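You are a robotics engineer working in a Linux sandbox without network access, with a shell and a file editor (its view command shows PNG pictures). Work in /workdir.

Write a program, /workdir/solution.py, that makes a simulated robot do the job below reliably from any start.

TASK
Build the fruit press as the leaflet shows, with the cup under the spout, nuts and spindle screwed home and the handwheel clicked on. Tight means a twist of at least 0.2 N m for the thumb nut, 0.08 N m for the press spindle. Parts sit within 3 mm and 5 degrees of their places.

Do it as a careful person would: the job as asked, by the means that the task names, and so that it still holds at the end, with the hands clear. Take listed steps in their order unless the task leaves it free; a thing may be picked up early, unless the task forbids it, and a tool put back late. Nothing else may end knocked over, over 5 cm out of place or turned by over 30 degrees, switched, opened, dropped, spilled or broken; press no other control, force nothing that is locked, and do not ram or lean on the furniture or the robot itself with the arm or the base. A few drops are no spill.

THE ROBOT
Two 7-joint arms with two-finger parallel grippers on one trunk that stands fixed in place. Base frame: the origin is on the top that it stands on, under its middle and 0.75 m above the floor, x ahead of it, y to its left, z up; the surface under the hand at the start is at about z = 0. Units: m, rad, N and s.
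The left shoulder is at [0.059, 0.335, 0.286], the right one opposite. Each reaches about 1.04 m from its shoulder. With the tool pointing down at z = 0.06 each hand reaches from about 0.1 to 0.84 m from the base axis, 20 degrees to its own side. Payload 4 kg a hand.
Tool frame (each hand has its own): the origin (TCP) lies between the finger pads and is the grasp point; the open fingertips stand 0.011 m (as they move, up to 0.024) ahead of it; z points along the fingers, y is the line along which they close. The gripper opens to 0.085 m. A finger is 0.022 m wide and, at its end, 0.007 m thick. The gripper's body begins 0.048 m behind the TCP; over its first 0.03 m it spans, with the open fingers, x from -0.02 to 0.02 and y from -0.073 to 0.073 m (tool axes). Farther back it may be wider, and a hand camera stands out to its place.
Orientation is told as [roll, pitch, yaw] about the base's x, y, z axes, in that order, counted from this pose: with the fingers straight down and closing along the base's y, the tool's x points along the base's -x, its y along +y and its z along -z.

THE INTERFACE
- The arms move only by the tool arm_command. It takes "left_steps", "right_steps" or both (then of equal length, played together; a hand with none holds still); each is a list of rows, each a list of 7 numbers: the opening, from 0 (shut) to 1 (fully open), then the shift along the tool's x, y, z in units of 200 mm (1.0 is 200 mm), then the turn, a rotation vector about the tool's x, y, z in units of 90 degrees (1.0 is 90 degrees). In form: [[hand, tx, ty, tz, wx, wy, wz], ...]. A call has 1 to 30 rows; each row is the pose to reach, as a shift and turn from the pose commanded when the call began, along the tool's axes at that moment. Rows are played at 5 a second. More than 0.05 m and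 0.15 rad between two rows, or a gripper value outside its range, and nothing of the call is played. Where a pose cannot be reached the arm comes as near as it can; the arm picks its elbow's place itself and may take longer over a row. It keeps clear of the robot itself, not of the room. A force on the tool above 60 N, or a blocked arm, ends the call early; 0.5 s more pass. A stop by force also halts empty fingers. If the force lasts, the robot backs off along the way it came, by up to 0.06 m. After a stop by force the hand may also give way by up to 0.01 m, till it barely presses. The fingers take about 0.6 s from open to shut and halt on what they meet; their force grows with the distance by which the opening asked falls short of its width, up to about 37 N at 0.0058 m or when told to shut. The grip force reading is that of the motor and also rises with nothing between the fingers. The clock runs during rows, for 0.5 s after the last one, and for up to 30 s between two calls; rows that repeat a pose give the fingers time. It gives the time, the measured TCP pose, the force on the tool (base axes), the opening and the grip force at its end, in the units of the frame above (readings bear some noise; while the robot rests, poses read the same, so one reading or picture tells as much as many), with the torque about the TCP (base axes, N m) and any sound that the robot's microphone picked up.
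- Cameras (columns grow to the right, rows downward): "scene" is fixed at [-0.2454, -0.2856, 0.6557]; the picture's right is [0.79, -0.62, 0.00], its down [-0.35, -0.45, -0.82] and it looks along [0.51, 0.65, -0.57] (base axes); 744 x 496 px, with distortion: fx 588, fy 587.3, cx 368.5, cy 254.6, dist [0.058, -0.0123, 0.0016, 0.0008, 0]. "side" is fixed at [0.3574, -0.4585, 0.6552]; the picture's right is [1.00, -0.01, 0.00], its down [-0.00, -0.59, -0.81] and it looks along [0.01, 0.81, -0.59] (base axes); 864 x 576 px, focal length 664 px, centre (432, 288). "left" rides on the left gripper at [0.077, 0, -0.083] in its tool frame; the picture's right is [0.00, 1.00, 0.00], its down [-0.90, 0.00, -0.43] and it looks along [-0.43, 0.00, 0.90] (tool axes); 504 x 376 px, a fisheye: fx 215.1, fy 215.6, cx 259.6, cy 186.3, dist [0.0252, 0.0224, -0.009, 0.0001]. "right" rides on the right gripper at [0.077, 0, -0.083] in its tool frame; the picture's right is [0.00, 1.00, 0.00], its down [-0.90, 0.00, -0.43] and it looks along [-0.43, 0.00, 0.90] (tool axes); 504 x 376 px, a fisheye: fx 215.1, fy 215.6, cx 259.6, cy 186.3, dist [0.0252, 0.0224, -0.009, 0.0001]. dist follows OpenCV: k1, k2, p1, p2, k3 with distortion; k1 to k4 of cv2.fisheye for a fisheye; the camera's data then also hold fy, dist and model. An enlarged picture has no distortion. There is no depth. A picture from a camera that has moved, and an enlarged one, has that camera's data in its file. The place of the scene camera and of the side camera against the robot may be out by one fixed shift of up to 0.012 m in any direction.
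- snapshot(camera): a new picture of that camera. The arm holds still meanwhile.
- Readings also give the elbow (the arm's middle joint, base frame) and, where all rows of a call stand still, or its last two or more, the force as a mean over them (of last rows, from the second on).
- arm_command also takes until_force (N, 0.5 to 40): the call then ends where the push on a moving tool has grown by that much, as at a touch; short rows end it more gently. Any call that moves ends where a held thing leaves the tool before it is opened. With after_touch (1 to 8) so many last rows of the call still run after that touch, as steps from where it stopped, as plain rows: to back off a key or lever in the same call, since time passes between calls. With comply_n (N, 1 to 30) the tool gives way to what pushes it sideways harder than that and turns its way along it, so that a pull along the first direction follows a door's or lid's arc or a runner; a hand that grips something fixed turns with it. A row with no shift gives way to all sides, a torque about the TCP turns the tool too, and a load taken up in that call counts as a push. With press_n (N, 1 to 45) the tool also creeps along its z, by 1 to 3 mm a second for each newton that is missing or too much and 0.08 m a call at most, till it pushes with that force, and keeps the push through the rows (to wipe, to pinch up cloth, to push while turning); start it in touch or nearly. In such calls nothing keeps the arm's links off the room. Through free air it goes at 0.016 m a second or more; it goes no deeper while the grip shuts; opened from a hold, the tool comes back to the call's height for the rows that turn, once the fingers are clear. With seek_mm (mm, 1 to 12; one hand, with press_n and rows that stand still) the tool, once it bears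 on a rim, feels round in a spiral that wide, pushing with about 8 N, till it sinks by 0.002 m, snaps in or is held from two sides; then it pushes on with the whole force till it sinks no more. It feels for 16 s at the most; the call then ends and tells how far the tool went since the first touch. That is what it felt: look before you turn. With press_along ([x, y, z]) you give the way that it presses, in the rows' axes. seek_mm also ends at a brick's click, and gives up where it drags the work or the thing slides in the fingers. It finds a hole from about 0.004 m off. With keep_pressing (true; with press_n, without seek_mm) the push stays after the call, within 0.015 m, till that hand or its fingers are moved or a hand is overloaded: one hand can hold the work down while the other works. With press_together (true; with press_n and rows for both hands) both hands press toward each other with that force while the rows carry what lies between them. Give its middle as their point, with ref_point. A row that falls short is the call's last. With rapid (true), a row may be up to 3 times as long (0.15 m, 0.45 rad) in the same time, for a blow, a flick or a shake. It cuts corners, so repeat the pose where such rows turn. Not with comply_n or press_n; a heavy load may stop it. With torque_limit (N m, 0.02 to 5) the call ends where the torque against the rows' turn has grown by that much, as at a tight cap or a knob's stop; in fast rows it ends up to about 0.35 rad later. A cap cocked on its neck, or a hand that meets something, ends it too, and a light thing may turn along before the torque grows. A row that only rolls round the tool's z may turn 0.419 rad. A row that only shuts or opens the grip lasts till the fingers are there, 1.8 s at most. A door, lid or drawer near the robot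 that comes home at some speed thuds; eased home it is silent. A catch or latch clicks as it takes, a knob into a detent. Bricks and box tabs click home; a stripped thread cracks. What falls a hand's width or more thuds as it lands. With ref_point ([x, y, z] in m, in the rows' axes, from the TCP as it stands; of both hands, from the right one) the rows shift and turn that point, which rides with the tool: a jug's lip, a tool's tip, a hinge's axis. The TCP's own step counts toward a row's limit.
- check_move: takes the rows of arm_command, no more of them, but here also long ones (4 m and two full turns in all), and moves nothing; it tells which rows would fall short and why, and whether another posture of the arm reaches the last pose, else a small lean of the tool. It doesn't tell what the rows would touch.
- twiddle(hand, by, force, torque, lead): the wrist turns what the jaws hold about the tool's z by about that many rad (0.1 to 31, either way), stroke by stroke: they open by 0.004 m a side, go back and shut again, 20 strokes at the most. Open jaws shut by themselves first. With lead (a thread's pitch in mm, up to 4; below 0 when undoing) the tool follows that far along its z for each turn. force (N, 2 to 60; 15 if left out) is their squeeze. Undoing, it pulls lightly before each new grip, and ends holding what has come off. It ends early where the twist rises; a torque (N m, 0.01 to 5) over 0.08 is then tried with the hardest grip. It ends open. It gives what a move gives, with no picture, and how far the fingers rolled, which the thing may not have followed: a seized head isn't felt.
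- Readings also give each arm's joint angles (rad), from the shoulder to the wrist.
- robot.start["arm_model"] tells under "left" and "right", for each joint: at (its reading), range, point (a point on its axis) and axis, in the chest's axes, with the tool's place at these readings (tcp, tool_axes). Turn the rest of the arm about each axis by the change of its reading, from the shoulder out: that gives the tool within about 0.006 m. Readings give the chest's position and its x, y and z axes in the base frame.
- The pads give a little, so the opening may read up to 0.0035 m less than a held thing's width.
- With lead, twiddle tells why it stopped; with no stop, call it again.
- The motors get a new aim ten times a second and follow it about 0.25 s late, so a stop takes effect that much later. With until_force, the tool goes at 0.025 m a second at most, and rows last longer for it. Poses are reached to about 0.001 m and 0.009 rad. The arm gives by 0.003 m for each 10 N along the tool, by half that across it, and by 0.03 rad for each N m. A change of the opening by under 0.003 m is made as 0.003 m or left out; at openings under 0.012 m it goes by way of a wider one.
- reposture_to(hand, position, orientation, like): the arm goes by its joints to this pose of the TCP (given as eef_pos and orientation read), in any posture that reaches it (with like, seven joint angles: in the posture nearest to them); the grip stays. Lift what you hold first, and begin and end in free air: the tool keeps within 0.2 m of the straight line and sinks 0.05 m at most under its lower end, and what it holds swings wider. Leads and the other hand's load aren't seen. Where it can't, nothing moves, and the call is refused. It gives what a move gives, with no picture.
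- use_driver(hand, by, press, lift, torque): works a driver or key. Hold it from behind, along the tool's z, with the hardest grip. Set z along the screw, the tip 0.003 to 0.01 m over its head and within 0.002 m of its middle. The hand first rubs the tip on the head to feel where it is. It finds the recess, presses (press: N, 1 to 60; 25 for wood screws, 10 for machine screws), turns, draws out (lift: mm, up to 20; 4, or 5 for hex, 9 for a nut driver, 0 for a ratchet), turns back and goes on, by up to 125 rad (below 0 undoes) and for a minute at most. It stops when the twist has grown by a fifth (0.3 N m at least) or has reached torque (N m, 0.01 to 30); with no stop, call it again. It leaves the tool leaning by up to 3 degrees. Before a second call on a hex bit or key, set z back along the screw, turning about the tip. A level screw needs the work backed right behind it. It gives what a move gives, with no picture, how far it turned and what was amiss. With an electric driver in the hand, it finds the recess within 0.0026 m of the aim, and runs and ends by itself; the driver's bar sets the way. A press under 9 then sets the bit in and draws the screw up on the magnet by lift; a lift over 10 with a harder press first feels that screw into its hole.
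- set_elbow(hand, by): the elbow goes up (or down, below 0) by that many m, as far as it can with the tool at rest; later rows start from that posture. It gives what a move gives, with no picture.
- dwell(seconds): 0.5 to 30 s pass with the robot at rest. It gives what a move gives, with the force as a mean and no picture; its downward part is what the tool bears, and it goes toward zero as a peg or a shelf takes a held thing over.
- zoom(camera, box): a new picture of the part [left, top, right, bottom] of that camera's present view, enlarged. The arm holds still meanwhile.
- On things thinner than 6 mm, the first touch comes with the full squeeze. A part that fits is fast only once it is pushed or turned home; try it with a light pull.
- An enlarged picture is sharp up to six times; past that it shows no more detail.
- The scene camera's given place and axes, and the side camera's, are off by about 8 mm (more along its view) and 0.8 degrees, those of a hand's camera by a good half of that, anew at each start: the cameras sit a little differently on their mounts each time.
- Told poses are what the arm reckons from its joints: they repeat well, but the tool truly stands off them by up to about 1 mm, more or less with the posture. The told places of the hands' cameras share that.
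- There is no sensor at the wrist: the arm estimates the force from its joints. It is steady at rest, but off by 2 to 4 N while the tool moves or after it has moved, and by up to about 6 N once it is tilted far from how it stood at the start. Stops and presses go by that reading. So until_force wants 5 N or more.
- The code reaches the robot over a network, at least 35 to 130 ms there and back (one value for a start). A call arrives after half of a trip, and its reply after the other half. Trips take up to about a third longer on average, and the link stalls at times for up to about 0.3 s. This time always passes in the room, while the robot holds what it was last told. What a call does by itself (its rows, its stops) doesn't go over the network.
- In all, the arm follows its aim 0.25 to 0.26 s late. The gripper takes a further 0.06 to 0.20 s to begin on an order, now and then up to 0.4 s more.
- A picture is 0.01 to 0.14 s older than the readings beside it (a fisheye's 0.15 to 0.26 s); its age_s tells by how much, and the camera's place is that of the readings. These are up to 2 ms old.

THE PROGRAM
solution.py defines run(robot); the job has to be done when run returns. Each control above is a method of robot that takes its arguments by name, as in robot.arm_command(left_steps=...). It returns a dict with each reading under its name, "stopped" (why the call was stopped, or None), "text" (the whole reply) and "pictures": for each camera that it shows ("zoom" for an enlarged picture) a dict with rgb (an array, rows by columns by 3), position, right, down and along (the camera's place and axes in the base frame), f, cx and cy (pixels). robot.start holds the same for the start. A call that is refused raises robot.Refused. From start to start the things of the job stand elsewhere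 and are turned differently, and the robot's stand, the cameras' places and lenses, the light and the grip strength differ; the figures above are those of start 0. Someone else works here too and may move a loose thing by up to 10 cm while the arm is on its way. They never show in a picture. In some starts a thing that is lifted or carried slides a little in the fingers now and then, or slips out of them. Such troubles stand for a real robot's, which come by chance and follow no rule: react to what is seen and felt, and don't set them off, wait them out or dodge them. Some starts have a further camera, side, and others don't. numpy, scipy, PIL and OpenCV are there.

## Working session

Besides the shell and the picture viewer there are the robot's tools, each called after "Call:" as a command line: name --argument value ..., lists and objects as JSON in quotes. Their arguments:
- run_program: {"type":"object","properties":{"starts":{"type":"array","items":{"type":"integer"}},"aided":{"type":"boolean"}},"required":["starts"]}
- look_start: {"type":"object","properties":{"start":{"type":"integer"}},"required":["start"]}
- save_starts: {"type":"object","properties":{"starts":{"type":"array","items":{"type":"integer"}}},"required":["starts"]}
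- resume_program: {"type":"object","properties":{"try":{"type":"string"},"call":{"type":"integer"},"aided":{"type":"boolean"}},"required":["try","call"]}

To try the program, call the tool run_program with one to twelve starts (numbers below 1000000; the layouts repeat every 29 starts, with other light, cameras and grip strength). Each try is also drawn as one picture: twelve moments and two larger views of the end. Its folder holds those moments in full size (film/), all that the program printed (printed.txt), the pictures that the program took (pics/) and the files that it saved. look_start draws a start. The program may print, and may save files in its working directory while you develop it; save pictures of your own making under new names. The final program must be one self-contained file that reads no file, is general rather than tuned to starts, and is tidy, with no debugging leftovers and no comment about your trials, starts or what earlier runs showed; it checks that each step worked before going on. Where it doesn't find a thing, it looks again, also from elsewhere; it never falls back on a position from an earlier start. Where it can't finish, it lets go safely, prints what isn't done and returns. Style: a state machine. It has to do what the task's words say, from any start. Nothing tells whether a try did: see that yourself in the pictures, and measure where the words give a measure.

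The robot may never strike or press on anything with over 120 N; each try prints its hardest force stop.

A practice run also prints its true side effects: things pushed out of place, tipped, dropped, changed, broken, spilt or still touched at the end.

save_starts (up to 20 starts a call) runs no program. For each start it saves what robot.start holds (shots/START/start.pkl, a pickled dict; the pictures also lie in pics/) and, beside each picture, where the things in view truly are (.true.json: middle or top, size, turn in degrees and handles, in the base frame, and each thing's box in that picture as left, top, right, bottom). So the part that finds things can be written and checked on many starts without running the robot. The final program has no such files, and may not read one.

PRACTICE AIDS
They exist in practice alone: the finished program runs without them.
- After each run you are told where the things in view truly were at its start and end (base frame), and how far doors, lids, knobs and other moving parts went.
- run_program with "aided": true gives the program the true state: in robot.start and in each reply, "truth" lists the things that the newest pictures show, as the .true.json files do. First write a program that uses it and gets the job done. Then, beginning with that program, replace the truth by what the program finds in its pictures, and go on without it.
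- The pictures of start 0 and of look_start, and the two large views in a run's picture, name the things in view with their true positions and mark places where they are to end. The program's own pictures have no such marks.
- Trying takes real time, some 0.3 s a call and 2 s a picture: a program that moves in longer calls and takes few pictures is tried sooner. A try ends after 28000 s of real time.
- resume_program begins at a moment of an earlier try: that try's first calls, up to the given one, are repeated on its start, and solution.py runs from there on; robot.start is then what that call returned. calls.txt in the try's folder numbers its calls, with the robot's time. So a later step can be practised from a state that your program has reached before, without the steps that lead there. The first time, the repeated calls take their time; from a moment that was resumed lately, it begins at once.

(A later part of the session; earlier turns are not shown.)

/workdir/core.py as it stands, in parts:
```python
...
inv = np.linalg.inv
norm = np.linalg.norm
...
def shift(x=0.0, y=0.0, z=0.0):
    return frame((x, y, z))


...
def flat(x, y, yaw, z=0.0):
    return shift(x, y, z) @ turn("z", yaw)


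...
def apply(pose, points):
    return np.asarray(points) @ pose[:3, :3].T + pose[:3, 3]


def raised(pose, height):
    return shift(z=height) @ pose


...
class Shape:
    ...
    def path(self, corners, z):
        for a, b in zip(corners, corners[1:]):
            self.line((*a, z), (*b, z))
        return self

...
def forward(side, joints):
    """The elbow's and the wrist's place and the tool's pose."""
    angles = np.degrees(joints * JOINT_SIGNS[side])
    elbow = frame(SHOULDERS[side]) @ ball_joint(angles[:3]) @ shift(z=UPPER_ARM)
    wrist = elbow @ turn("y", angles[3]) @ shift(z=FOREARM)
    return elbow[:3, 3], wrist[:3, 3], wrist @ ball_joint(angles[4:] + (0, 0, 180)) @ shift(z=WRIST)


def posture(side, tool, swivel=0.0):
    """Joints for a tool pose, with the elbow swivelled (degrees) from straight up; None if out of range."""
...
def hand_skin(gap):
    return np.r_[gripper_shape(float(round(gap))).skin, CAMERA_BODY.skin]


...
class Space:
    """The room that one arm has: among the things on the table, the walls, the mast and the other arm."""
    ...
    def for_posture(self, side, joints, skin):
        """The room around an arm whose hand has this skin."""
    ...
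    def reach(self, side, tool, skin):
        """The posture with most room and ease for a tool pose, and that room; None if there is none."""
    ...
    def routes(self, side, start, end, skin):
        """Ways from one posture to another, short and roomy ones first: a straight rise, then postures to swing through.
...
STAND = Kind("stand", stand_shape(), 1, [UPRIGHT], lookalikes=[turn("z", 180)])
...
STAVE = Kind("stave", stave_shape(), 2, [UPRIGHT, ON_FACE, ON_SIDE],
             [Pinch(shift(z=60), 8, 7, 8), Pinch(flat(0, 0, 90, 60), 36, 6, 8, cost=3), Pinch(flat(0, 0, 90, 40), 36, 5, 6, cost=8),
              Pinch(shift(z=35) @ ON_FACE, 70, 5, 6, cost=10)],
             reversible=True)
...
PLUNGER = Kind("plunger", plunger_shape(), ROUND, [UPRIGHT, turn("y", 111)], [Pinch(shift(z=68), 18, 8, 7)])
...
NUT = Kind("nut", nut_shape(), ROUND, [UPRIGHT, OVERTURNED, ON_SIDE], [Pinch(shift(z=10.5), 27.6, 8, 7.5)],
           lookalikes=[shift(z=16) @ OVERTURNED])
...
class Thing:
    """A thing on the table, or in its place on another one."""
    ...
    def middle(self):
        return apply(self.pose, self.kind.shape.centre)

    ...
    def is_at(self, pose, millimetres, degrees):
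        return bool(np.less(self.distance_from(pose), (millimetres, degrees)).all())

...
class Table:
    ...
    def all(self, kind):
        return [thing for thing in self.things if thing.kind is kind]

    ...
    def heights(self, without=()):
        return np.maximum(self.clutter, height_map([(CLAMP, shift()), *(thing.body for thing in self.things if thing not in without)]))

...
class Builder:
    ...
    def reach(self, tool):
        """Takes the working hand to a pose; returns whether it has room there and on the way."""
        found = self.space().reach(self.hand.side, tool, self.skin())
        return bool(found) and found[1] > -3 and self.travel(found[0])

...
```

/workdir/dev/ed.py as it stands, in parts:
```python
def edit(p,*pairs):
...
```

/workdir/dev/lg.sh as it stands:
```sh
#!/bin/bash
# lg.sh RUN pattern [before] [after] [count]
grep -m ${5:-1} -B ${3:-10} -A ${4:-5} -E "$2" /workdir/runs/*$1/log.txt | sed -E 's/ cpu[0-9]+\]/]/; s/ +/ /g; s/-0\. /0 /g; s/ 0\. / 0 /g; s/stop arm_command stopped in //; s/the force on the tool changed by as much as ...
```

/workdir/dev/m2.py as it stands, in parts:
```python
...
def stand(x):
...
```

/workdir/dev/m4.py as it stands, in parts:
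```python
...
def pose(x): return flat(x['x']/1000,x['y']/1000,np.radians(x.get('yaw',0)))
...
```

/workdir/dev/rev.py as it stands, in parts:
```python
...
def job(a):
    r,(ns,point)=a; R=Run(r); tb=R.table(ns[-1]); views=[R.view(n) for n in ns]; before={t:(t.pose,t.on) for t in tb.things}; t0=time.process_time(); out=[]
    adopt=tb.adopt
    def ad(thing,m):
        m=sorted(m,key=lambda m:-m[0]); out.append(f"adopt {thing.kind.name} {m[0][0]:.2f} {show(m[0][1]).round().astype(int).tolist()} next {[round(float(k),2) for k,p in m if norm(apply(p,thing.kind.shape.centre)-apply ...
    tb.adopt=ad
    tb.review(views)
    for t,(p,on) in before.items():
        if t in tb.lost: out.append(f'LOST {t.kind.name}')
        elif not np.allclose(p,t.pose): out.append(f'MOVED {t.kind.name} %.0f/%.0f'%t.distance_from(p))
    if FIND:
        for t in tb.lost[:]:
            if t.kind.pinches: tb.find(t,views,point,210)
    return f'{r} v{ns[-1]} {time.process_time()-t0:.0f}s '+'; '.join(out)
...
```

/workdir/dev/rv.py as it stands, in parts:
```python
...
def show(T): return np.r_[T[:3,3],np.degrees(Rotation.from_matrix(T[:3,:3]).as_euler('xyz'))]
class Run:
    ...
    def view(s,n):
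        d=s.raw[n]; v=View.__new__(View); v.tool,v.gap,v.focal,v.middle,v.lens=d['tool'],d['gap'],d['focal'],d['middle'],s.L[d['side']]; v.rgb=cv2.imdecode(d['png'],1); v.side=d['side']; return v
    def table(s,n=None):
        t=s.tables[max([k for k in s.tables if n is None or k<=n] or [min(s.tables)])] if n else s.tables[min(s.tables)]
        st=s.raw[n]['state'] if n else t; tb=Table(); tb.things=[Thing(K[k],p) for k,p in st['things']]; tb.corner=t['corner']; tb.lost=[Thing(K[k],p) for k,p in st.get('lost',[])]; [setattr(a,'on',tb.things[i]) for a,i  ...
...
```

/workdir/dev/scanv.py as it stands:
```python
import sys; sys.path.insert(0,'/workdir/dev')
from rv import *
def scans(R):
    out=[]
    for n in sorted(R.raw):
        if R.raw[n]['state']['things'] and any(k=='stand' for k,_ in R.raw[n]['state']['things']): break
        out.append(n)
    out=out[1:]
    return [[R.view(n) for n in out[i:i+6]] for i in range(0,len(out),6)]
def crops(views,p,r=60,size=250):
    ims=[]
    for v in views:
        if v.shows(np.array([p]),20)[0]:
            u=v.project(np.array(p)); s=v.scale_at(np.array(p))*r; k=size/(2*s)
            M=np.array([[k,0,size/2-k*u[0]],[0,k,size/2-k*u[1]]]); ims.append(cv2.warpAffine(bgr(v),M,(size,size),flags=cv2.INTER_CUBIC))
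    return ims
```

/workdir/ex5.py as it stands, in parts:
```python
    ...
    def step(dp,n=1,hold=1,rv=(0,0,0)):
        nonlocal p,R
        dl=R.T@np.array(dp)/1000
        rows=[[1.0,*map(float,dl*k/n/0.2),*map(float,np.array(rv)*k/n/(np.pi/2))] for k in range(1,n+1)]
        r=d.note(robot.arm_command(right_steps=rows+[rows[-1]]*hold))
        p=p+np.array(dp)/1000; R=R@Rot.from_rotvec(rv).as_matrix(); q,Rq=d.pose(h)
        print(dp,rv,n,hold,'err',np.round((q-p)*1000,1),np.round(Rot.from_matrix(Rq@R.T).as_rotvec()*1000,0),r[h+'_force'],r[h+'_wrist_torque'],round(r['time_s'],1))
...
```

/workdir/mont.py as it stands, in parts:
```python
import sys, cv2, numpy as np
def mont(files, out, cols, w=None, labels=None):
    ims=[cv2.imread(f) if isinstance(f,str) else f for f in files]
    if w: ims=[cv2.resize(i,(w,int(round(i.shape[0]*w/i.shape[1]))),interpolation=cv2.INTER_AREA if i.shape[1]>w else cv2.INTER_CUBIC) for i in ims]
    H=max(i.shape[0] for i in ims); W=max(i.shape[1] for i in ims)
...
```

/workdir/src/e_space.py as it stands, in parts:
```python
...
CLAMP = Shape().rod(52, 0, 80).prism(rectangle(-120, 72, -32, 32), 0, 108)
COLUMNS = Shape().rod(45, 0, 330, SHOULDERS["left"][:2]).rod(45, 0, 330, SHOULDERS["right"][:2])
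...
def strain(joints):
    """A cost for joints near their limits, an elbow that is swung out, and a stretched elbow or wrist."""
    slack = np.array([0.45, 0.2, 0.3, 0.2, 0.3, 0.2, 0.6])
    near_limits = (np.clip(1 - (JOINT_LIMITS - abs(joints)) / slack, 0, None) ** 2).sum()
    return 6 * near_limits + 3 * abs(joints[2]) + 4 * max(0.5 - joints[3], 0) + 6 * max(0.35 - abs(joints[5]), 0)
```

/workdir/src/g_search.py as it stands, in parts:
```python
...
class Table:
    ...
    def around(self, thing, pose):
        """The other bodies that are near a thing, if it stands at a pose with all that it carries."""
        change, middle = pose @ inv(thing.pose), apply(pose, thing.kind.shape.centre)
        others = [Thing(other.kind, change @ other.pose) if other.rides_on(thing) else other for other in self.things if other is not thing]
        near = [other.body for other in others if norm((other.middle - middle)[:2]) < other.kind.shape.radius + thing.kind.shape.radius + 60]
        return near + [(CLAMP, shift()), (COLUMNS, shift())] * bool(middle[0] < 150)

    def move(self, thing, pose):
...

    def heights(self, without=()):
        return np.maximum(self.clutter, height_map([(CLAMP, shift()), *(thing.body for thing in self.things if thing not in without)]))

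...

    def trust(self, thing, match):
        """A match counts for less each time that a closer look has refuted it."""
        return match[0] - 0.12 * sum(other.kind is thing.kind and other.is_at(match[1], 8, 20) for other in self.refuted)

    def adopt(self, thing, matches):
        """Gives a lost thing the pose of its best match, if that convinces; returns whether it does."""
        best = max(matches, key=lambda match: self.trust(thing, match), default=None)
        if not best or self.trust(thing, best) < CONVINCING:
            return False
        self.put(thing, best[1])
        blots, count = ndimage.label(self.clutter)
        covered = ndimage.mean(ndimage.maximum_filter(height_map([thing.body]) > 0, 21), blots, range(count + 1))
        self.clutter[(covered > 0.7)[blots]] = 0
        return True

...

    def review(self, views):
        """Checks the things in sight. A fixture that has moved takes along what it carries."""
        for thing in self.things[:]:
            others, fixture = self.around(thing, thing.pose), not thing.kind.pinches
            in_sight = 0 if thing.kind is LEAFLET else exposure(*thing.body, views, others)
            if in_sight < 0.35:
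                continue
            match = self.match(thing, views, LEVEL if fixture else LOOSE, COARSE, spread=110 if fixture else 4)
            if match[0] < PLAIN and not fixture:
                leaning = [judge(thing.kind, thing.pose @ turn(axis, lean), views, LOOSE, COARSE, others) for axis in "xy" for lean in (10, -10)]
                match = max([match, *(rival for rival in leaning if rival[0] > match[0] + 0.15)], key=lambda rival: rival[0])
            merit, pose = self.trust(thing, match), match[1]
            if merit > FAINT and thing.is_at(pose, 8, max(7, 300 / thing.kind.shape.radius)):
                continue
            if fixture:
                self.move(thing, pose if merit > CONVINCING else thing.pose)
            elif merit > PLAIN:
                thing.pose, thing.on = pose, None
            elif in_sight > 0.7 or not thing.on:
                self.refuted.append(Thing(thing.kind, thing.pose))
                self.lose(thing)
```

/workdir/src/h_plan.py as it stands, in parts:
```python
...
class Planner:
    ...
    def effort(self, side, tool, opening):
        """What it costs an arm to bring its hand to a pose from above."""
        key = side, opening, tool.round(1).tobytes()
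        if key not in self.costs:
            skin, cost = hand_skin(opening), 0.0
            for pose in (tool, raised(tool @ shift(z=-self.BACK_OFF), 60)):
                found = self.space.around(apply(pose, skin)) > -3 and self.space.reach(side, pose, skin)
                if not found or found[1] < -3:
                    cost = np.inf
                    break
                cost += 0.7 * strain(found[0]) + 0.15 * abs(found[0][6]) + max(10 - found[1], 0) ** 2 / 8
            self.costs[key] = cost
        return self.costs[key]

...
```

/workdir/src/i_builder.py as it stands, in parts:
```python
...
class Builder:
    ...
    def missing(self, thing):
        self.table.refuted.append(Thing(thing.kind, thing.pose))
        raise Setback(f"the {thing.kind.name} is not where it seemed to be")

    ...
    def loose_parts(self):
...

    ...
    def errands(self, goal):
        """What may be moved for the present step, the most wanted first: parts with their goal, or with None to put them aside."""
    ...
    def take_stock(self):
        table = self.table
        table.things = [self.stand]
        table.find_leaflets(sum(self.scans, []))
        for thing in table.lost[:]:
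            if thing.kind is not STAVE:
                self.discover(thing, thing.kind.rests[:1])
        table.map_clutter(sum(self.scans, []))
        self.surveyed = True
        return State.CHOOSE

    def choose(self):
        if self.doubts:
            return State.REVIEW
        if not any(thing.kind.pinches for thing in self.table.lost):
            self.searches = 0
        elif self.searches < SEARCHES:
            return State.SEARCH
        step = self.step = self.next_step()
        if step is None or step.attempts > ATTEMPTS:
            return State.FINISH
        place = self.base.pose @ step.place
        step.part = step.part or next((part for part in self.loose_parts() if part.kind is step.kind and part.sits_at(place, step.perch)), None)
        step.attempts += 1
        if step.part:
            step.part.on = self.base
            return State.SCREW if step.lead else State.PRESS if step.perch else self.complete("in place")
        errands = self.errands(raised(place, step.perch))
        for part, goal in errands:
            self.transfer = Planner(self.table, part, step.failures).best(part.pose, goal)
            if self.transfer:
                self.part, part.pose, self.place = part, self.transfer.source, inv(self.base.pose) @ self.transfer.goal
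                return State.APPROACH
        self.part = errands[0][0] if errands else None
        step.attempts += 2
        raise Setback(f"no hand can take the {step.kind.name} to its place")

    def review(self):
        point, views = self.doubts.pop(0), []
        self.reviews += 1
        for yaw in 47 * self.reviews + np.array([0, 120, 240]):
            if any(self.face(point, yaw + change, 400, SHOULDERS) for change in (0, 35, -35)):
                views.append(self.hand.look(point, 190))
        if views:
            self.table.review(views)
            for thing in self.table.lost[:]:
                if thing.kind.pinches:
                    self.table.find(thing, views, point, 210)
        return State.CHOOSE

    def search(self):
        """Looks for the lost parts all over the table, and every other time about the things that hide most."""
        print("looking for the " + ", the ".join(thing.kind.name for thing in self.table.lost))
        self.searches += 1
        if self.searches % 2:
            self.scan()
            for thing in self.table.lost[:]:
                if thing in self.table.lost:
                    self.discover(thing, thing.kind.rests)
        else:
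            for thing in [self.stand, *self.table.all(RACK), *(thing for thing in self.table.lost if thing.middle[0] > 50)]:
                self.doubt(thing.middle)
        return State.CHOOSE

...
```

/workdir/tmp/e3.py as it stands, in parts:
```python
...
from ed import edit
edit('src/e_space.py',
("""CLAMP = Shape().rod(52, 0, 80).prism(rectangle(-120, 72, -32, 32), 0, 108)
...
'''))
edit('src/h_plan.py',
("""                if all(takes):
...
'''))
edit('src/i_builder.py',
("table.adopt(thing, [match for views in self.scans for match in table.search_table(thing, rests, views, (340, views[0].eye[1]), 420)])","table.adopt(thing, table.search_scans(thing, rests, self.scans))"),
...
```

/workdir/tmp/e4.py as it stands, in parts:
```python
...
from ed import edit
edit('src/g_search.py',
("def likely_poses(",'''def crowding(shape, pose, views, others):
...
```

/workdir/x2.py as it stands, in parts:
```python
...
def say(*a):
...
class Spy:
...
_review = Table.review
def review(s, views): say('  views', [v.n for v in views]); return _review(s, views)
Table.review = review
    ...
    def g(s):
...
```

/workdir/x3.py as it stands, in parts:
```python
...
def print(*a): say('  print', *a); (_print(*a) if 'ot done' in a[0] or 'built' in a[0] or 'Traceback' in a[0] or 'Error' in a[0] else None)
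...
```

View /workdir/tmp/m.png

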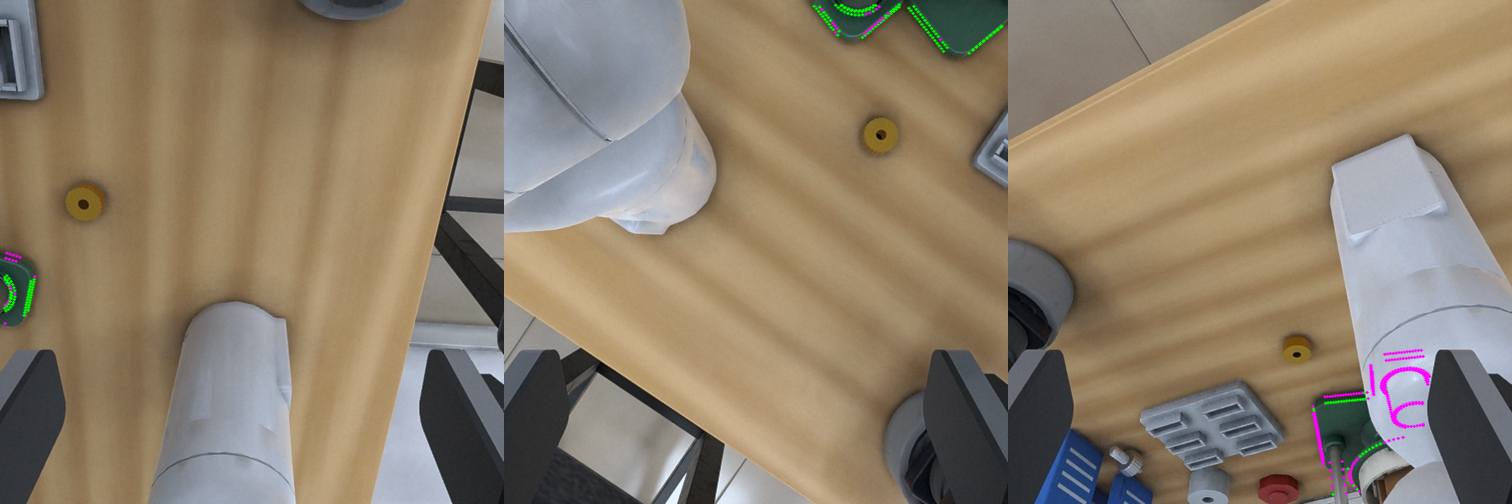

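```bash
cd /workdir && cat src/c_vision.py
```

```text
# --------------------------------------------------------------------------------------- vision

CAMERA_MOUNT = frame((76.8, 0, -82.5), [[0, -0.90268, -0.43031], [1, 0, 0], [0, -0.43031, 0.90268]])
TINTS = [("wood", 0, 0), ("oak", 0.14, 0), ("oak", 0.2, -0.2), ("oak", 0.05, 0.2), ("grey", -0.22, 0.33), ("green", -0.63, 0.15),
         ("green", -0.42, 0.26), ("red", 0.76, 0.28), ("red", 0.2, 0.38), ("brass", 0.04, -0.65), ("blue", -1.0, 0.9)]
DIRECTIONS = 8


def chroma(rgb):
    """The logarithms of red and of blue over green."""
    logs = np.log(cv2.blur(np.asarray(rgb, np.float32), (3, 3)) + 4)
    return logs[..., ::2] - logs[..., 1:2]


def direction_of(x, y):
    return np.rint(np.arctan2(y, x) * DIRECTIONS / np.pi).astype(int) % DIRECTIONS


class Lens:
    """A hand camera: its fisheye's data, how it renders the table's wood, and how far it sits off its told mount."""

    def __init__(self, picture):
        self.data, self.error = picture, np.zeros(6)
        colours = chroma(picture["rgb"]).reshape(-1, 2)
        self.wood = np.median(colours[(abs(colours - (0.35, -0.52)) < (0.25, 0.37)).all(1)], 0)

    @property
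    def mount(self):
        return CAMERA_MOUNT @ twist(self.error)

    def box_around(self, ray, half_angle):
        """The square of the fisheye picture that spans an angle (rad) to each side of a ray."""
        data = self.data
        off_axis = np.arctan2(norm(ray[:2]), ray[2])
        bent = off_axis * (1 + np.dot(data["dist"][:4], off_axis ** np.array([2, 4, 6, 8])))
        middle = np.array([data["cx"], data["cy"]]) + data["f"] * bent * ray[:2] / (norm(ray[:2]) + 1e-9)
        size = np.array(data["rgb"].shape[1::-1])
        half = np.clip(data["f"] * half_angle, size[0] / 12, size[1] / 2)
        middle = np.clip(middle, half, size - half)
        return [int(round(value)) for value in (*(middle - half), *(middle + half))]


class View:
    """An enlarged picture of a hand camera, with the pose and opening that the hand had."""

    def __init__(self, picture, lens, tcp, gap):
        left, _, right = np.linalg.svd(np.array([picture["right"], picture["down"], picture["along"]]).T)
        self.tool = frame(tcp, left @ right @ CAMERA_MOUNT[:3, :3].T)
        self.lens, self.gap = lens, gap
        self.rgb = np.asarray(picture["rgb"], np.uint8)
        self.focal, self.middle = picture["f"], np.array([picture["cx"], picture["cy"]])

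    @property
    def camera(self):
        return self.tool @ self.lens.mount

    @property
    def eye(self):
        return self.camera[:3, 3]

    @property
    def gripper(self):
        return gripper_shape(round(self.gap, 1)), self.tool

    def pixels(self, seen):
        """Pixels of points given in the camera's frame."""
        return self.middle + self.focal * seen[..., :2] / np.maximum(seen[..., 2:], 1e-3)

    def project(self, points):
        return self.pixels(apply(inv(self.camera), points))

    def inside(self, pixels, border=4):
        return ((pixels >= border) & (pixels < np.array(self.rgb.shape[1::-1]) - 1 - border)).all(-1)

    def shows(self, points, border=4):
        return self.inside(self.project(points), border)

    def scale_at(self, point):
        """Pixels for each mm."""
        return self.focal / max(apply(inv(self.camera), point)[2], 1)

    def levels(self):
        """The picture on a root scale, where dark edges count as much as bright ones."""
        return np.uint8(15.7 * np.sqrt(self.rgb + np.float32(8)) + 0.5)

    def tints(self):
        """For each pixel, the nearest of the TINTS, which are given by their chroma over that of the table's wood."""
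        colours = chroma(self.rgb) - np.float32(self.lens.wood)
        return np.uint8(np.argmin([((colours - np.float32(tint)) ** 2).sum(-1) for _, *tint in TINTS], 0))

    def tinted(self, *tints):
        """Which pixels have one of the tints; glare passes for any light one."""
        found = np.array([name in tints for name, _, _ in TINTS])[self.tints]
        return found | (self.rgb[..., 0] > 245) if {"brass", "grey", "oak"} & set(tints) else found

    def edge_distances(self):
        """At half size, for each direction of the normal, the distance (px of the full size) to the nearest edge."""
        image = cv2.pyrDown(self.levels)
        edges = cv2.Canny(image, 20, 40, L2gradient=True) > 0
        dx, dy = (cv2.Sobel(image, cv2.CV_32F, *order) for order in ((1, 0), (0, 1)))
        angles = np.arctan2(2 * (dx * dy).sum(-1), (dx * dx - dy * dy).sum(-1)) * DIRECTIONS / (2 * np.pi)
        masks = [edges & (abs(wrap(angles - k, DIRECTIONS)) < 0.9) for k in range(DIRECTIONS)]
        return np.uint8([2 * cv2.distanceTransform(np.uint8(~mask), cv2.DIST_L2, 3).clip(0, 127) for mask in masks])

    def silhouette(self, bodies):
        mask, to_camera = np.zeros(self.rgb.shape[:2], np.uint8), inv(self.camera)
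        for shape, pose in bodies:
            for vertices, _ in shape.solids:
                seen = apply(to_camera @ pose, vertices)
                if seen[:, 2].min() > 1:
                    cv2.fillConvexPoly(mask, cv2.convexHull(np.int32(np.rint(self.pixels(seen)).clip(-9000, 9000))), 1)
        return mask > 0

    def nearest_edges(self, pixels, normals, reach, tints):
        """Offset (px) and contrast of the best edge within reach along each normal, beside one of the tints.

        Grey things mirror other tints, so any edge will do for them.
        """
        step = max(0.5, reach / 12)
        low, high = np.int32(pixels.min(0) - 2 * reach - 6).clip(0), np.int32(pixels.max(0) + 2 * reach + 7)
        image = cv2.GaussianBlur(np.float32(self.levels[low[1]:high[1], low[0]:high[0]]), (0, 0), max(0.8, step))
        offsets = step * np.arange(-np.ceil(reach / step) - 2, np.ceil(reach / step) + 2.5)
        profile = 0
        for aside in (-3 * step, 0, 3 * step):
            starts = pixels - low + aside * normals[:, ::-1] * (1, -1)
            grid = (starts[:, None] + offsets[:, None] * normals[:, None]).astype(np.float32)
            profile = profile + cv2.remap(image, grid, None, cv2.INTER_CUBIC, borderMode=cv2.BORDER_REPLICATE) / 3
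        slope = norm(profile[:, 2:] - profile[:, :-2], axis=2)
        before, here, after, offsets = slope[:, :-2], slope[:, 1:-1], slope[:, 2:], offsets[2:-2]
        merit = np.where((here > before) & (here >= after), np.sqrt(here) * np.exp(-((offsets / reach) ** 2)), 0)
        if "grey" not in tints:
            grid = np.float32(pixels[:, None] + offsets[:, None] * normals[:, None])
            merit *= cv2.remap(cv2.dilate(np.uint8(self.tinted(*tints)), np.ones((7, 7))), grid, None, cv2.INTER_NEAREST)
        best = np.arange(len(pixels)), merit.argmax(1)
        a, b, c = before[best], here[best], after[best]
        return offsets[best[1]] + step * 0.5 * (a - c) / np.minimum(a - 2 * b + c, -1e-6), np.where(merit[best] > 0, b, 0)


def hidden(points, eye, bodies):
    """Which points lie behind or in one of the bodies."""
    found = np.zeros(len(points), bool)
    for shape, pose in bodies:
        back = inv(pose)
        found[~found] = shape.hides(apply(back, points[~found]), apply(back, eye), 0.5)
    return found


class Matches:
    """The edge points of a shape that one view shows, each paired with an edge of the picture."""

    FAINTEST = 2.5

    def __init__(self, view, shape, pose, reach, others=()):
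        self.view, camera = view, view.camera
        eye = apply(inv(pose), camera[:3, 3])
        points, along = shape.points(eye)
        to_camera = inv(camera) @ pose
        seen = apply(to_camera, points)
        shown = (seen[:, 2] > 10) & view.inside(view.pixels(seen))
        shown[shown] = ~shape.hides(points[shown], eye, -0.5)
        shown[shown] = ~hidden(apply(pose, points[shown]), view.eye, others)
        self.points, pixels = points[shown], view.pixels(seen[shown])
        tangents = view.pixels(apply(to_camera, self.points + 0.1 * along[shown])) - pixels
        self.normals = tangents[:, ::-1] * (1, -1) / (norm(tangents, axis=1)[:, None] + 1e-12)
        self.scale = view.focal / np.median(seen[shown, 2]) if shown.any() else 1.0
        self.reach = max(reach * self.scale, 1.5)
        offsets, contrast = view.nearest_edges(pixels, self.normals, self.reach, (*shape.tints, shape.trim)) if shown.any() else np.zeros((2, 0))
        self.targets = pixels + offsets[:, None] * self.normals
        self.weights = np.where(contrast > self.FAINTEST, np.minimum(contrast / 12, 1), 0)

    def linearise(self, pose):
        """Misses (mm), their weights, and their slopes by a twist of the thing and of the camera."""
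        to_camera = inv(self.view.camera) @ pose
        seen = apply(to_camera, self.points)
        misses = ((self.view.pixels(seen) - self.targets) * self.normals).sum(1)
        weights = self.weights / (1 + (misses / max(self.reach / 4, 0.5)) ** 2)
        slope = np.c_[self.normals, -(self.normals * seen[:, :2]).sum(1) / seen[:, 2]] * self.view.focal / seen[:, 2:] / self.scale
        local = slope @ to_camera[:3, :3]
        return misses / self.scale, weights, np.c_[local, np.cross(self.points, local)], -np.c_[slope, np.cross(seen, slope)]

    def agreeing(self, pose):
        """For each point, whether the picture has an edge right on it."""
        return (self.weights > 0) & (abs(self.linearise(pose)[0]) < max(1.0, 0.9 / self.scale))


def fit(shape, pose, views, doubt, reaches, others=(), plane=np.eye(4)):
    """Moves a shape onto the edges of the views; returns its pose and the share of its edges that are there.

    doubt is how far its middle may be off (3 in mm) and it may be turned (3 in degrees), along the axes of
    the plane. Its size is left a little free, so that a slight misfit does not pass for a change of distance.
    """
    stiffness = 1 / np.r_[doubt[:3], np.radians(doubt[3:]), 0.3 / shape.radius] ** 2
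    axes = frame(shape.centre, pose[:3, :3].T @ plane[:3, :3])
    turned, lever = axes[:3, :3], np.cross(np.eye(3), shape.centre)
    to_own = np.block([[turned, lever @ turned], [np.zeros((3, 3)), turned]])
    first, moved = pose, np.zeros(7)
    for reach in reaches:
        matches = [Matches(view, shape, pose, reach, [*others, view.gripper]) for view in views]
        for _ in range(4):
            system, pull = np.diag(stiffness), stiffness * moved
            for match in matches:
                misses, weights, slopes, _ = match.linearise(pose)
                slopes = np.c_[slopes @ to_own, (slopes[:, :3] * (match.points - shape.centre)).sum(1)]
                system = system + slopes.T @ (slopes * weights[:, None])
                pull = pull + slopes.T @ (weights * (misses + slopes[:, 6] * moved[6]))
            moved = moved - np.linalg.solve(system, pull)
            pose = first @ axes @ twist(moved[:6]) @ inv(axes)
    agreeing = np.concatenate([Matches(view, shape, pose, 1.6, [*others, view.gripper]).agreeing(pose) for view in views])
    return pose, agreeing.sum() / max(len(agreeing), 15)


def edge_support(shape, views, places, attitudes, slack):
    """Yields for each attitude how well the shape's edges would lie on edges of the views at each place."""
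    sights = []
    for view in views:
        to_camera = inv(view.camera)
        middles = np.float32(apply(to_camera, places))
        near = np.flatnonzero(view.inside(view.pixels(middles), -0.5 * shape.radius * view.focal / middles[:, 2:].clip(1)))
        if len(near):
            middle = places[near].mean(0)
            merits = np.float32(np.exp(-0.5 * (np.arange(256) / (slack * view.scale_at(middle))) ** 2))
            table = np.pad(merits[view.edge_distances], ((0, 0), (1, 1), (1, 1)), constant_values=-1)
            sights.append((view, to_camera, near, middle, middles[near], table))
    for attitude in attitudes:
        hits, seen = np.zeros((2, len(places)), np.float32)
        for view, to_camera, near, middle, middles, table in sights:
            points, along = shape.visible(apply(inv(attitude), view.eye - middle), 48)
            offsets, along = apply(attitude, points) @ to_camera[:3, :3].T, along @ (to_camera @ attitude)[:3, :3].T
            there = apply(to_camera, middle) + offsets
            tangents = view.pixels(there + along) - view.pixels(there)
            x, y, z = (middles[:, axis] + np.float32(offsets[:, axis, None]) for axis in range(3))
            zoom = np.float32(view.focal / 2) / z.clip(1)
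            columns = np.int32(x * zoom + np.float32(view.middle[0] / 2 + 1.5)).clip(0, table.shape[2] - 1)
            rows = np.int32(y * zoom + np.float32(view.middle[1] / 2 + 1.5)).clip(0, table.shape[1] - 1)
            layers = np.int32(direction_of(tangents[:, 1:], -tangents[:, :1]))
            found = table.take((layers * table.shape[1] + rows) * table.shape[2] + columns)
            hits[near] += found.clip(0).sum(0)
            seen[near] += (found >= 0).sum(0)
        yield hits / (seen + 12)


def calibrate(lens, finger_views, shape, pose, views):
    """Finds how the camera sits on its mount, from the hand's own fingers and a thing seen from several sides."""
    lens.error = np.zeros(6)
    shifts = np.mgrid[-9:9:0.8, -9:9:0.8, -16:16:1.5].reshape(3, -1).T
    support = 0
    for view in finger_views:
        places = view.tool[:3, 3] - shifts @ view.camera[:3, :3].T
        support = support + next(edge_support(view.gripper[0], [view], places, [frame(axes=view.tool[:3, :3])], 0.6))
    lens.error[:3] = shifts[support.argmax()]
    stiffness = 1 / np.array([5, 5, 8, 0.015, 0.015, 0.015, 50, 50, 1.0, 0.002, 0.002, 0.5]) ** 2
    first, moved = pose, np.r_[lens.error, np.zeros(6)]
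    for reach in (12, 10, 8, 6, 4, 3, 2, 1.5, 1, 1, 0.7):
        fingers = [Matches(view, *view.gripper, min(reach, 2.0)) for view in finger_views]
        matches = [Matches(view, shape, pose, reach, [view.gripper]) for view in views]
        for _ in range(4):
            system, pull = np.diag(stiffness), stiffness * moved
            for match in fingers + matches:
                on_hand = match in fingers
                misses, weights, by_thing, by_camera = match.linearise(match.view.tool if on_hand else pose)
                slopes = np.c_[by_camera, by_thing * (not on_hand)]
                weights = weights * (4 if on_hand else 0.3)
                system = system + slopes.T @ (slopes * weights[:, None])
                pull = pull + slopes.T @ (weights * misses)
            moved = moved - np.linalg.solve(system, pull)
            lens.error, pose = moved[:6], first @ twist(moved[6:])
    return pose
```

```bash
cd /workdir && export OMP_NUM_THREADS=1 OPENCV_FOR_THREADS_NUM=1 && grep " plan plunger" runs/032_start0/log.txt | cut -c1-200; cat > tmp/b.py <<'E'
import sys; sys.path.insert(0,'/workdir/dev')
from rv import *
for r,n,kind,goal,up in (('032_start19',174,NUT,flat(387.4,331.2,-120.8,190.4),28-8.4+30),('032_start0',142,PLUNGER,None,98)):
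    R=Run(r); tb=R.table(n); d=R.raw[n]; side=d['side']; J=d['state']['joints']; tool=forward(side,J[side])[2]
    part=min(tb.all(kind),key=lambda t:norm((t.middle-tool[:3,3])[:2]))
    if goal is None:
        l=[l for l in open(R.dir+'/log.txt') if ' plan plunger' in l][1]; g=np.array(l.split('[')[-1].strip(' ]\n').split(),float); goal=flat(g[0],g[1],g[5],g[2])
    hold=inv(tool)@raised(part.pose,35-part.pose[2,3]); print(show(part.pose),show(tool))
    sp=Space(tb.heights(without=[part]),tb.corner,J); skin=np.r_[hand_skin(d['gap']),apply(hold,kind.shape.skin)]
    T=raised(goal,up)@inv(hold); f=sp.reach(side,T,skin); print(r,'reach',f, 'start',J[side],sp.for_posture(side,J[side],skin),'other',J['left' if side=='right' else 'right'])
    for sw in (0,20,-20,40,-40): print(sw,posture(side,T,sw))
    if f: print('route',next(sp.routes(side,J[side],f[0],skin),None))
E
python3 tmp/b.py
```

```text
[633 c407 cpu106]   plan plunger plunger left cost 0.0 w 18 lean 0 0  [441.6 157.4  -0.   -0.    0.  152. ] [388.6 337.1  76.   -0.    0.  178.5]
[674 c428 cpu113]   plan plunger plunger right cost 2.2 w 18 lean 12 12  [ 467.4   96.3    0.4    0.    -0.  -126.9] [ 388.6  337.1   76.    -0.     0.  -121.5]
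[748 c464 cpu121]   plan plunger plunger left cost 4.0 w 18 lean 0 0  [435.9 153.2  -0.1  -0.    0.  150. ] [388.6 337.1  76.   -0.    0.  178.5]
[ 42.89 229.83  -0.02  -0.    -0.   -45.  ] [ 49.68 225.53  61.37 179.93 -24.04 134.76]
032_start19 reach (array([ 1.13,  0.77, -0.  ,  0.93,  0.05,  1.03, -0.11]), np.float64(29.0)) start [ 1.3   0.75 -0.15  1.76 -0.56  0.45  1.43] 10.0912618903319 other [ 0.17  0.05  0.08  0.6  -0.01  1.3   0.  ]
0 [ 1.13  0.77 -0.    0.93  0.05  1.03 -0.11]
20 [ 0.94  0.8  -0.45  0.93  0.45  1.07 -0.31]
-20 [ 1.31  0.8   0.45  0.93 -0.36  1.06  0.09]
40 [ 0.8   0.88 -0.87  0.93  0.82  1.18 -0.47]
-40 [ 1.45  0.88  0.87  0.93 -0.73  1.15  0.26]
route None
[ 467.88   96.      0.22    0.01    0.01 -127.02] [ 466.94   92.04  119.82 -179.88  -11.87   53.12]
032_start0 reach None start [ 0.78  0.7  -0.01  1.51 -0.04  0.73  0.16] 16.0 other [ 0.09  0.06  0.    0.59 -0.01  1.31  0.  ]
0 None
20 None
-20 None
40 None
-40 None
```

```bash
cd /workdir && export OMP_NUM_THREADS=1 OPENCV_FOR_THREADS_NUM=1 && python3 - <<'E'
import sys; sys.path.insert(0,'dev')
from ed import edit
edit('src/e_space.py',
 ("4 * max(0.5 - joints[3], 0)","16 * max(0.5 - joints[3], 0)"))
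edit('src/h_plan.py',("shift(z=-self.BACK_OFF), 60)","shift(z=-self.BACK_OFF), 70)"))
edit('src/g_search.py',
 ("        return near + [(CLAMP, shift()), (COLUMNS, shift())] * bool(middle[0] < 150)\n","        return [*near, (CLAMP, shift()), (COLUMNS, shift())]\n"),
 (("    def trust(self, thing, match):","    def adopt("),'''    def trust(self, thing, match):
        """A match counts for less far from the stand, and each time that a closer look has refuted it."""
        merit, pose = match
        remote = sum(max(norm(pose[:2, 3] - stand.middle[:2]) - 400, 0) for stand in self.all(STAND))
        return merit - remote / 1500 - 0.12 * sum(other.kind is thing.kind and other.is_at(pose, 8, 20) for other in self.refuted)

'''),
 ('''    def review(self, views):
        """Checks the things in sight. A fixture that has moved takes along what it carries."""
        for thing in self.things[:]:
''','''    def review(self, views, middle):
        """Checks the things in sight about a place. A fixture that has moved takes along what it carries."""
        for thing in [thing for thing in self.things if norm((thing.middle - middle)[:2]) < 130 + thing.kind.shape.radius / 2]:
'''))
edit('src/i_builder.py',
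 ("self.table.review(views)","self.table.review(views, point)"),
 ("""        self.part = errands[0][0] if errands else None
        step.attempts += 2
""","""        self.part = errands[0][0] if errands else next((part for part in self.loose_parts() if part.kind is step.kind), None)
        if self.part:
            self.table.refute(self.part)
        step.attempts += 2
"""),
 ("        self.table.refuted.append(Thing(thing.kind, thing.pose))\n","        self.table.refute(thing)\n"),
 ("""        for thing in table.lost[:]:
            if thing.kind is not STAVE:
""","""        for thing in table.lost[:]:
            thing.pose = self.stand.pose
            if thing.kind is not STAVE:
"""),
 ("*(thing for thing in self.table.lost if thing.middle[0] > 50)]","*self.table.lost]"))
edit('src/g_search.py',
 ("                self.refuted.append(Thing(thing.kind, thing.pose))\n","                self.refute(thing)\n"),
 ("    def heights(self, without=()):","    def refute(self, thing):\n        self.refuted.append(Thing(thing.kind, thing.pose))\n\n    def heights(self, without=()):"))
edit('x2.py',("def review(s, views): say('  views', [v.n for v in views]); return _review(s, views)","def review(s, views, p): say('  views', [v.n for v in views]); return _review(s, views, p)"))
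edit('dev/rev.py',("tb.review(views)","tb.review(views,point)"))
E
python3 build.py x2.py x3.py; cat dev/surv.py; time python3 dev/rev.py -n 032_start19:0,1,2 032_start0 032_start2 032_start36
```

```text
2061 lines
# surv.py RUN... : take_stock offline; compares with the logged poses
import sys,time; sys.path.insert(0,'/workdir/dev')
from scanv import *
from multiprocessing import Pool
def job(r):
    R=Run(r); S=scans(R)[-7:]; old=R.table(); tb=Table(); tb.corner=old.corner; tb.things=[t for t in old.things if t.kind in (STAND,LEAFLET)]; out=[]; t0=time.process_time()
    for k in [k for k in INVENTORY[1:] if k is not STAVE]:
        t=Thing(k,shift()); tb.lost.append(t); m=sorted(tb.search_scans(t,k.rests[:1],S),key=lambda m:-m[0]); ok=tb.adopt(t,m)
        nxt=[a for a,p in m if norm(apply(p,k.shape.centre)-t.middle)>(25 if k is not FULL_RACK else 15) and not (k is NUT and any(o.is_at(p,8,90) for o in old.all(NUT)))]
        if k is FULL_RACK: t.kind=RACK; tb.things+=[Thing(STAVE,t.pose@s,t) for s in RACK_SLOTS]
        same=ok and any(o.is_at(t.pose,6,8) for o in old.things if o.kind is t.kind)
        out.append(f"{k.name[:3]} {m[0][0]*100 if m else 0:.0f}/{max(nxt,default=0)*100:.0f}{'' if same else '!!'}")
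    return f'{r[-11:]} '+' '.join(out)+f' {time.process_time()-t0:.0f}s'
with Pool(2) as p:
    for s in p.imap(job,sys.argv[1:]): print(s,flush=True)
032_start19 v121 2s 
032_start19 v180 0s 
032_start19 v219 0s 
032_start0 v126 2s 
032_start0 v139 2s LOST plunger
032_start0 v148 2s 
032_start0 v252 2s 
032_start2 v60 1s LOST pan
032_start2 v119 2s 
032_start2 v148 0s 
032_start2 v239 2s 
032_start36 v53 1s 
032_start36 v122 2s 
032_start36 v151 2s LOST nut
032_start36 v243 3s 
real	0m13.775s
user	0m23.819s
sys	0m0.420s
```

```bash
cd /workdir && export OMP_NUM_THREADS=1 OPENCV_FOR_THREADS_NUM=1 && bash dev/lg.sh 032_start2 "v145 " 3 22 | cut -c1-150; python3 dev/rv.py 032_start2 145 r145 t145; sed -i 's/m\[0\]\[0\]\*100 if m else 0/tb.trust(t,m[0])*100 if m else 0/; s/nxt=\[a for a,p in m/nxt=[tb.trust(t,(a,p)) for a,p in m/' dev/surv.py; time python3 dev/surv.py runs/032_*
```

```text
[806 c505] APPROACH thumb nut 1 left 
[818 c510] v144 measure nut OK 0.91 (0.91 0.46 of 1) d [ 1. -1.6 0 0. 0 0 ] -> [ 150.1 30.8 0 0 0 -120. ]
[818 c510] GRIP thumb nut 1 right 
[827 c516] v145 measure nut FAIL 0.35 (0.35 0.35 of 1) d [ 0.5 -0.1 0 0. 0 0 ] -> [ 149.8 30.4 0 0 0 -120. ]
[827 c516] EXC Setback the nut is not where it seemed to be
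[827 c516] print grip: the nut is not where it seemed to be
[827 c516] RECOVER thumb nut 1 right 
[829 c517] CHOOSE thumb nut 1 right 
[829 c517] REVIEW thumb nut 1 right [150.1 30.8 25. ]
[852 c525] views [146, 147, 148]
[852 c525] v148 many stand OK 0.84 d [ 0.1 0.8 0.5 0.1 0 0 ] -> [ 407.8 27.6 0.5 0.1 0 -176.4]
[852 c525] v148 many rack OK 0.68 (0.54 0.68 of 6) d [ 1.4 0.9 -0.4 0 0 -0.1] -> [ 282.6 -170.6 -0.5 0.1 0 84.2]
[852 c525] v148 many cup OK 0.97 d [ 0.6 1.5 -0.6 0.2 -0.3 0 ] -> [ 311.6 20.8 13.4 0.2 -0.3 -176.4]
[852 c525] v148 many nut OK 0.95 d [ 1.3 0.2 -0.9 -0.1 -1.8 0 ] -> [ 149.6 29.5 -0.9 -0.1 -1.8 -120. ]
[852 c525] v148 many nut OK 0.94 d [-2.3 -0.7 -1. 0.2 1. 0 ] -> [162.6 83. -1. 0.2 1. 0 ]
[852 c525] v148 many spindle OK 0.77 (0.77 0.78 of 2) d [ 1.3 0.4 -0.7 1.4 -1.4 0 ] -> [ 126.8 -149.3 12.7 1.1 88.6 -80.3]
[852 c525] CHOOSE thumb nut 1 right 
[852 c525] plan thumb_nut_1 nut left cost 0.6 w 27.6 lean 0 0 [150.1 30.8 0 0 0 60. ] [413.1 -54.5 190.4 0 0 138.6]
[852 c525] APPROACH thumb nut 1 right 
[869 c531] v149 measure nut OK 0.95 (0.95 0.51 of 1) d [-0.2 0.2 0 0 0. 0 ] -> [149.9 30.7 0 0 0 60. ]
[869 c531] GRIP thumb nut 1 left 
[878 c537] v150 measure nut OK 0.99 d [ 0.3 -0.1 0 0 0 0 ] -> [150.1 30.9 0 0 0 60. ]
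[886 c542] CARRY thumb nut 1 left 
[886 c543] v151 held nut OK 0.95 d [0 0 -0.1 0 0 0. ] -> [150.1 30. 34.4 0.1 0 60. ]
[892 c545] SEAT thumb nut 1 left 
[892 c546] v152 base yoke OK 0.91 d [ 0.6 0.2 0 0 0 0.1] -> [408.1 27.7 166. 0 0. -86.4]
/032_start0 pan 95/83 rac 86/57 yok 93/35 hoo 94/22 plu 97/36 hol 97/45 cup 88/30 han 88/0 nut 98/2 nut 98/2 spi 68/56 48s
032_start19 pan 92/78 rac 85/53 yok 94/36 hoo 93/9 plu 95/37 hol 97/51 cup 94/44 han 90/0 nut 99/7 nut 98/7 spi 83/19 43s
/032_start2 pan 95/0 rac 84/52 yok 93/34 hoo 85/4 plu 93/34 hol 98/48 cup 92/23 han 87/0 nut 97/6 nut 96/6 spi 79/43 33s
032_start30 pan 95/0 rac 84/57 yok 95/29 hoo 94/9 plu 95/32 hol 96/43 cup 91/37 han 92/0 nut 98/9 nut 98/9 spi 84/50 35s
032_start32 pan 93/0 rac 85/58 yok 94/36 hoo 94/13 plu 99/33 hol 93/52 cup 93/36 han 93/0 nut 99/11 nut 98/11 spi 78/51 34s
032_start33 pan 96/0 rac 85/54 yok 93/37 hoo 87/18 plu 97/35 hol 97/52 cup 90/39 han 90/0 nut 97/7 nut 97/7 spi 71/45 44s
032_start35 pan 97/0 rac 86/58 yok 96/41 hoo 96/25 plu 94/39 hol 98/51 cup 90/23 han 92/0 nut 98/2 nut 97/2 spi 84/36 45s
032_start36 pan 97/0 rac 86/57 yok 94/37 hoo 90/15 plu 95/35 hol 98/45 cup 91/41 han 90/0 nut 98/4 nut 98/4 spi 81/51 43s
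032_start38 pan 96/0 rac 86/55 yok 90/37 hoo 87/13 plu 94/36 hol 89/49 cup 89/28 han 87/0 nut 97/8 nut 97/8 spi 82/31 37s
032_start42 pan 96/0 rac 88/59 yok 92/32 hoo 89/8 plu 91/41 hol 98/52 cup 92/24 han 91/0 nut 97/6 nut 97/6 spi 87/29 45s
real	3m37.044s
user	6m47.214s
sys	0m1.157s
```

View /workdir/tmp/m.png

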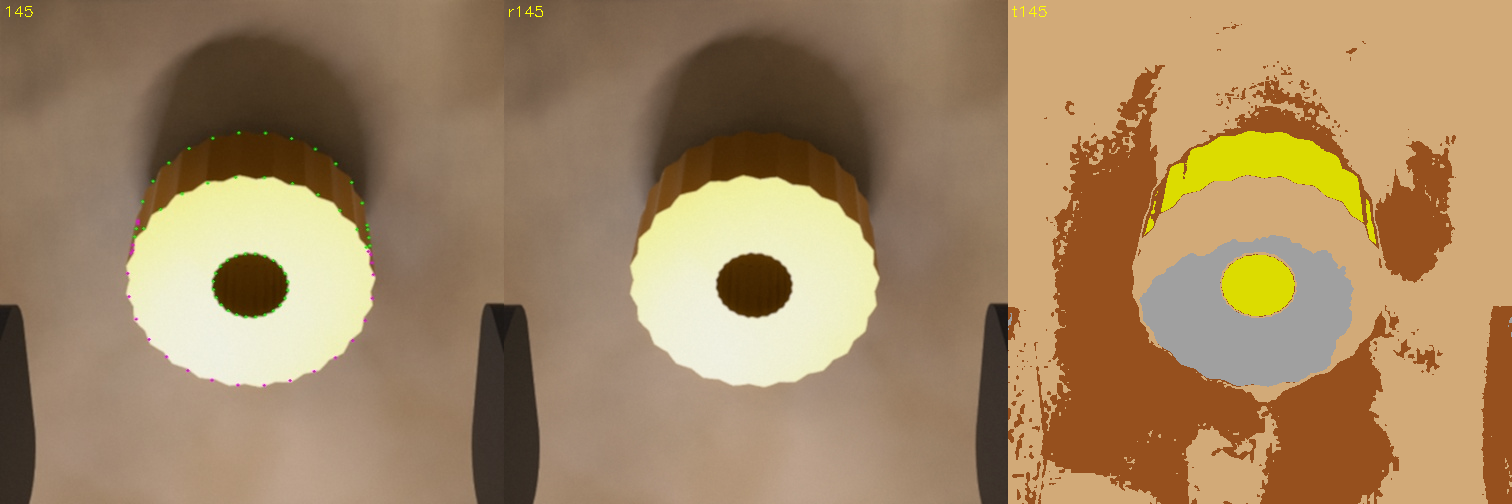

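```bash
cd /workdir && export OMP_NUM_THREADS=1 OPENCV_FOR_THREADS_NUM=1 && cat > tmp/a.py <<'E'
import sys; sys.path.insert(0,'/workdir/dev')
from rv import *
R=Run('032_start2'); v=R.view(145); print(v.rgb[340,200],v.rgb[300,160],v.rgb[210,250],v.rgb[260,350], v.rgb[450,250])
for d in sorted(glob.glob('runs/03[02]_*')):
    R=Run(d); out=d[5:]
    for side in ('left','right'):
        ns=[n for n in R.raw if R.raw[n]['side']==side][::3]; px=np.array([R.view(n).rgb[::6,::6].reshape(-1,3)[:4000] for n in ns]).reshape(-1,3)
        wood=[np.percentile(v.rgb[v.tints==0],99,axis=0) for v in map(R.view,ns[::2]) if (v.tints==0).mean()>0.3]
        out+=f' | max {np.percentile(px,99.97,axis=0).astype(int)} wood99 {np.percentile(wood,90,axis=0).astype(int)}'
    print(out)
E
python3 tmp/a.py
```

```text
[239 239 221] [239 238 210] [240 240 176] [240 240 186] [180 151 124]
030_start11 | max [244 247 253] wood99 [189 162 133] | max [206 208 224] wood99 [177 148 117]
030_start13 | max [241 243 244] wood99 [193 157 119] | max [255 254 254] wood99 [196 155 110]
030_start14 | max [212 219 228] wood99 [163 147 121] | max [222 224 228] wood99 [165 139 105]
030_start15 | max [212 218 232] wood99 [167 144 118] | max [226 202 206] wood99 [178 149 117]
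030_start16 | max [255 255 255] wood99 [226 192 151] | max [246 243 249] wood99 [180 146 107]
030_start17 | max [253 255 255] wood99 [208 177 144] | max [248 254 255] wood99 [198 171 136]
030_start18 | max [255 255 248] wood99 [219 174 134] | max [254 248 250] wood99 [205 169 128]
030_start5 | max [249 244 244] wood99 [208 172 136] | max [238 229 223] wood99 [202 160 119]
032_start0 | max [255 255 255] wood99 [231 203 178] | max [236 218 235] wood99 [220 187 160]
032_start19 | max [230 242 255] wood99 [193 171 143] | max [250 243 243] wood99 [225 185 146]
032_start2 | max [254 253 255] wood99 [216 188 155] | max [248 247 249] wood99 [241 224 159]
032_start30 | max [226 226 239] wood99 [204 173 142] | max [255 254 255] wood99 [195 160 124]
032_start32 | max [255 255 255] wood99 [239 190 144] | max [240 239 239] wood99 [181 148 108]
032_start33 | max [255 254 244] wood99 [238 193 150] | max [237 232 243] wood99 [185 148 121]
032_start35 | max [240 244 251] wood99 [184 157 128] | max [255 248 249] wood99 [185 156 127]
032_start36 | max [255 254 255] wood99 [228 190 150] | max [255 254 255] wood99 [198 163 132]
032_start38 | max [255 254 254] wood99 [212 170 129] | max [246 239 243] wood99 [209 177 140]
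032_start42 | max [253 255 255] wood99 [204 174 139] | max [205 206 212] wood99 [153 127  96]
```

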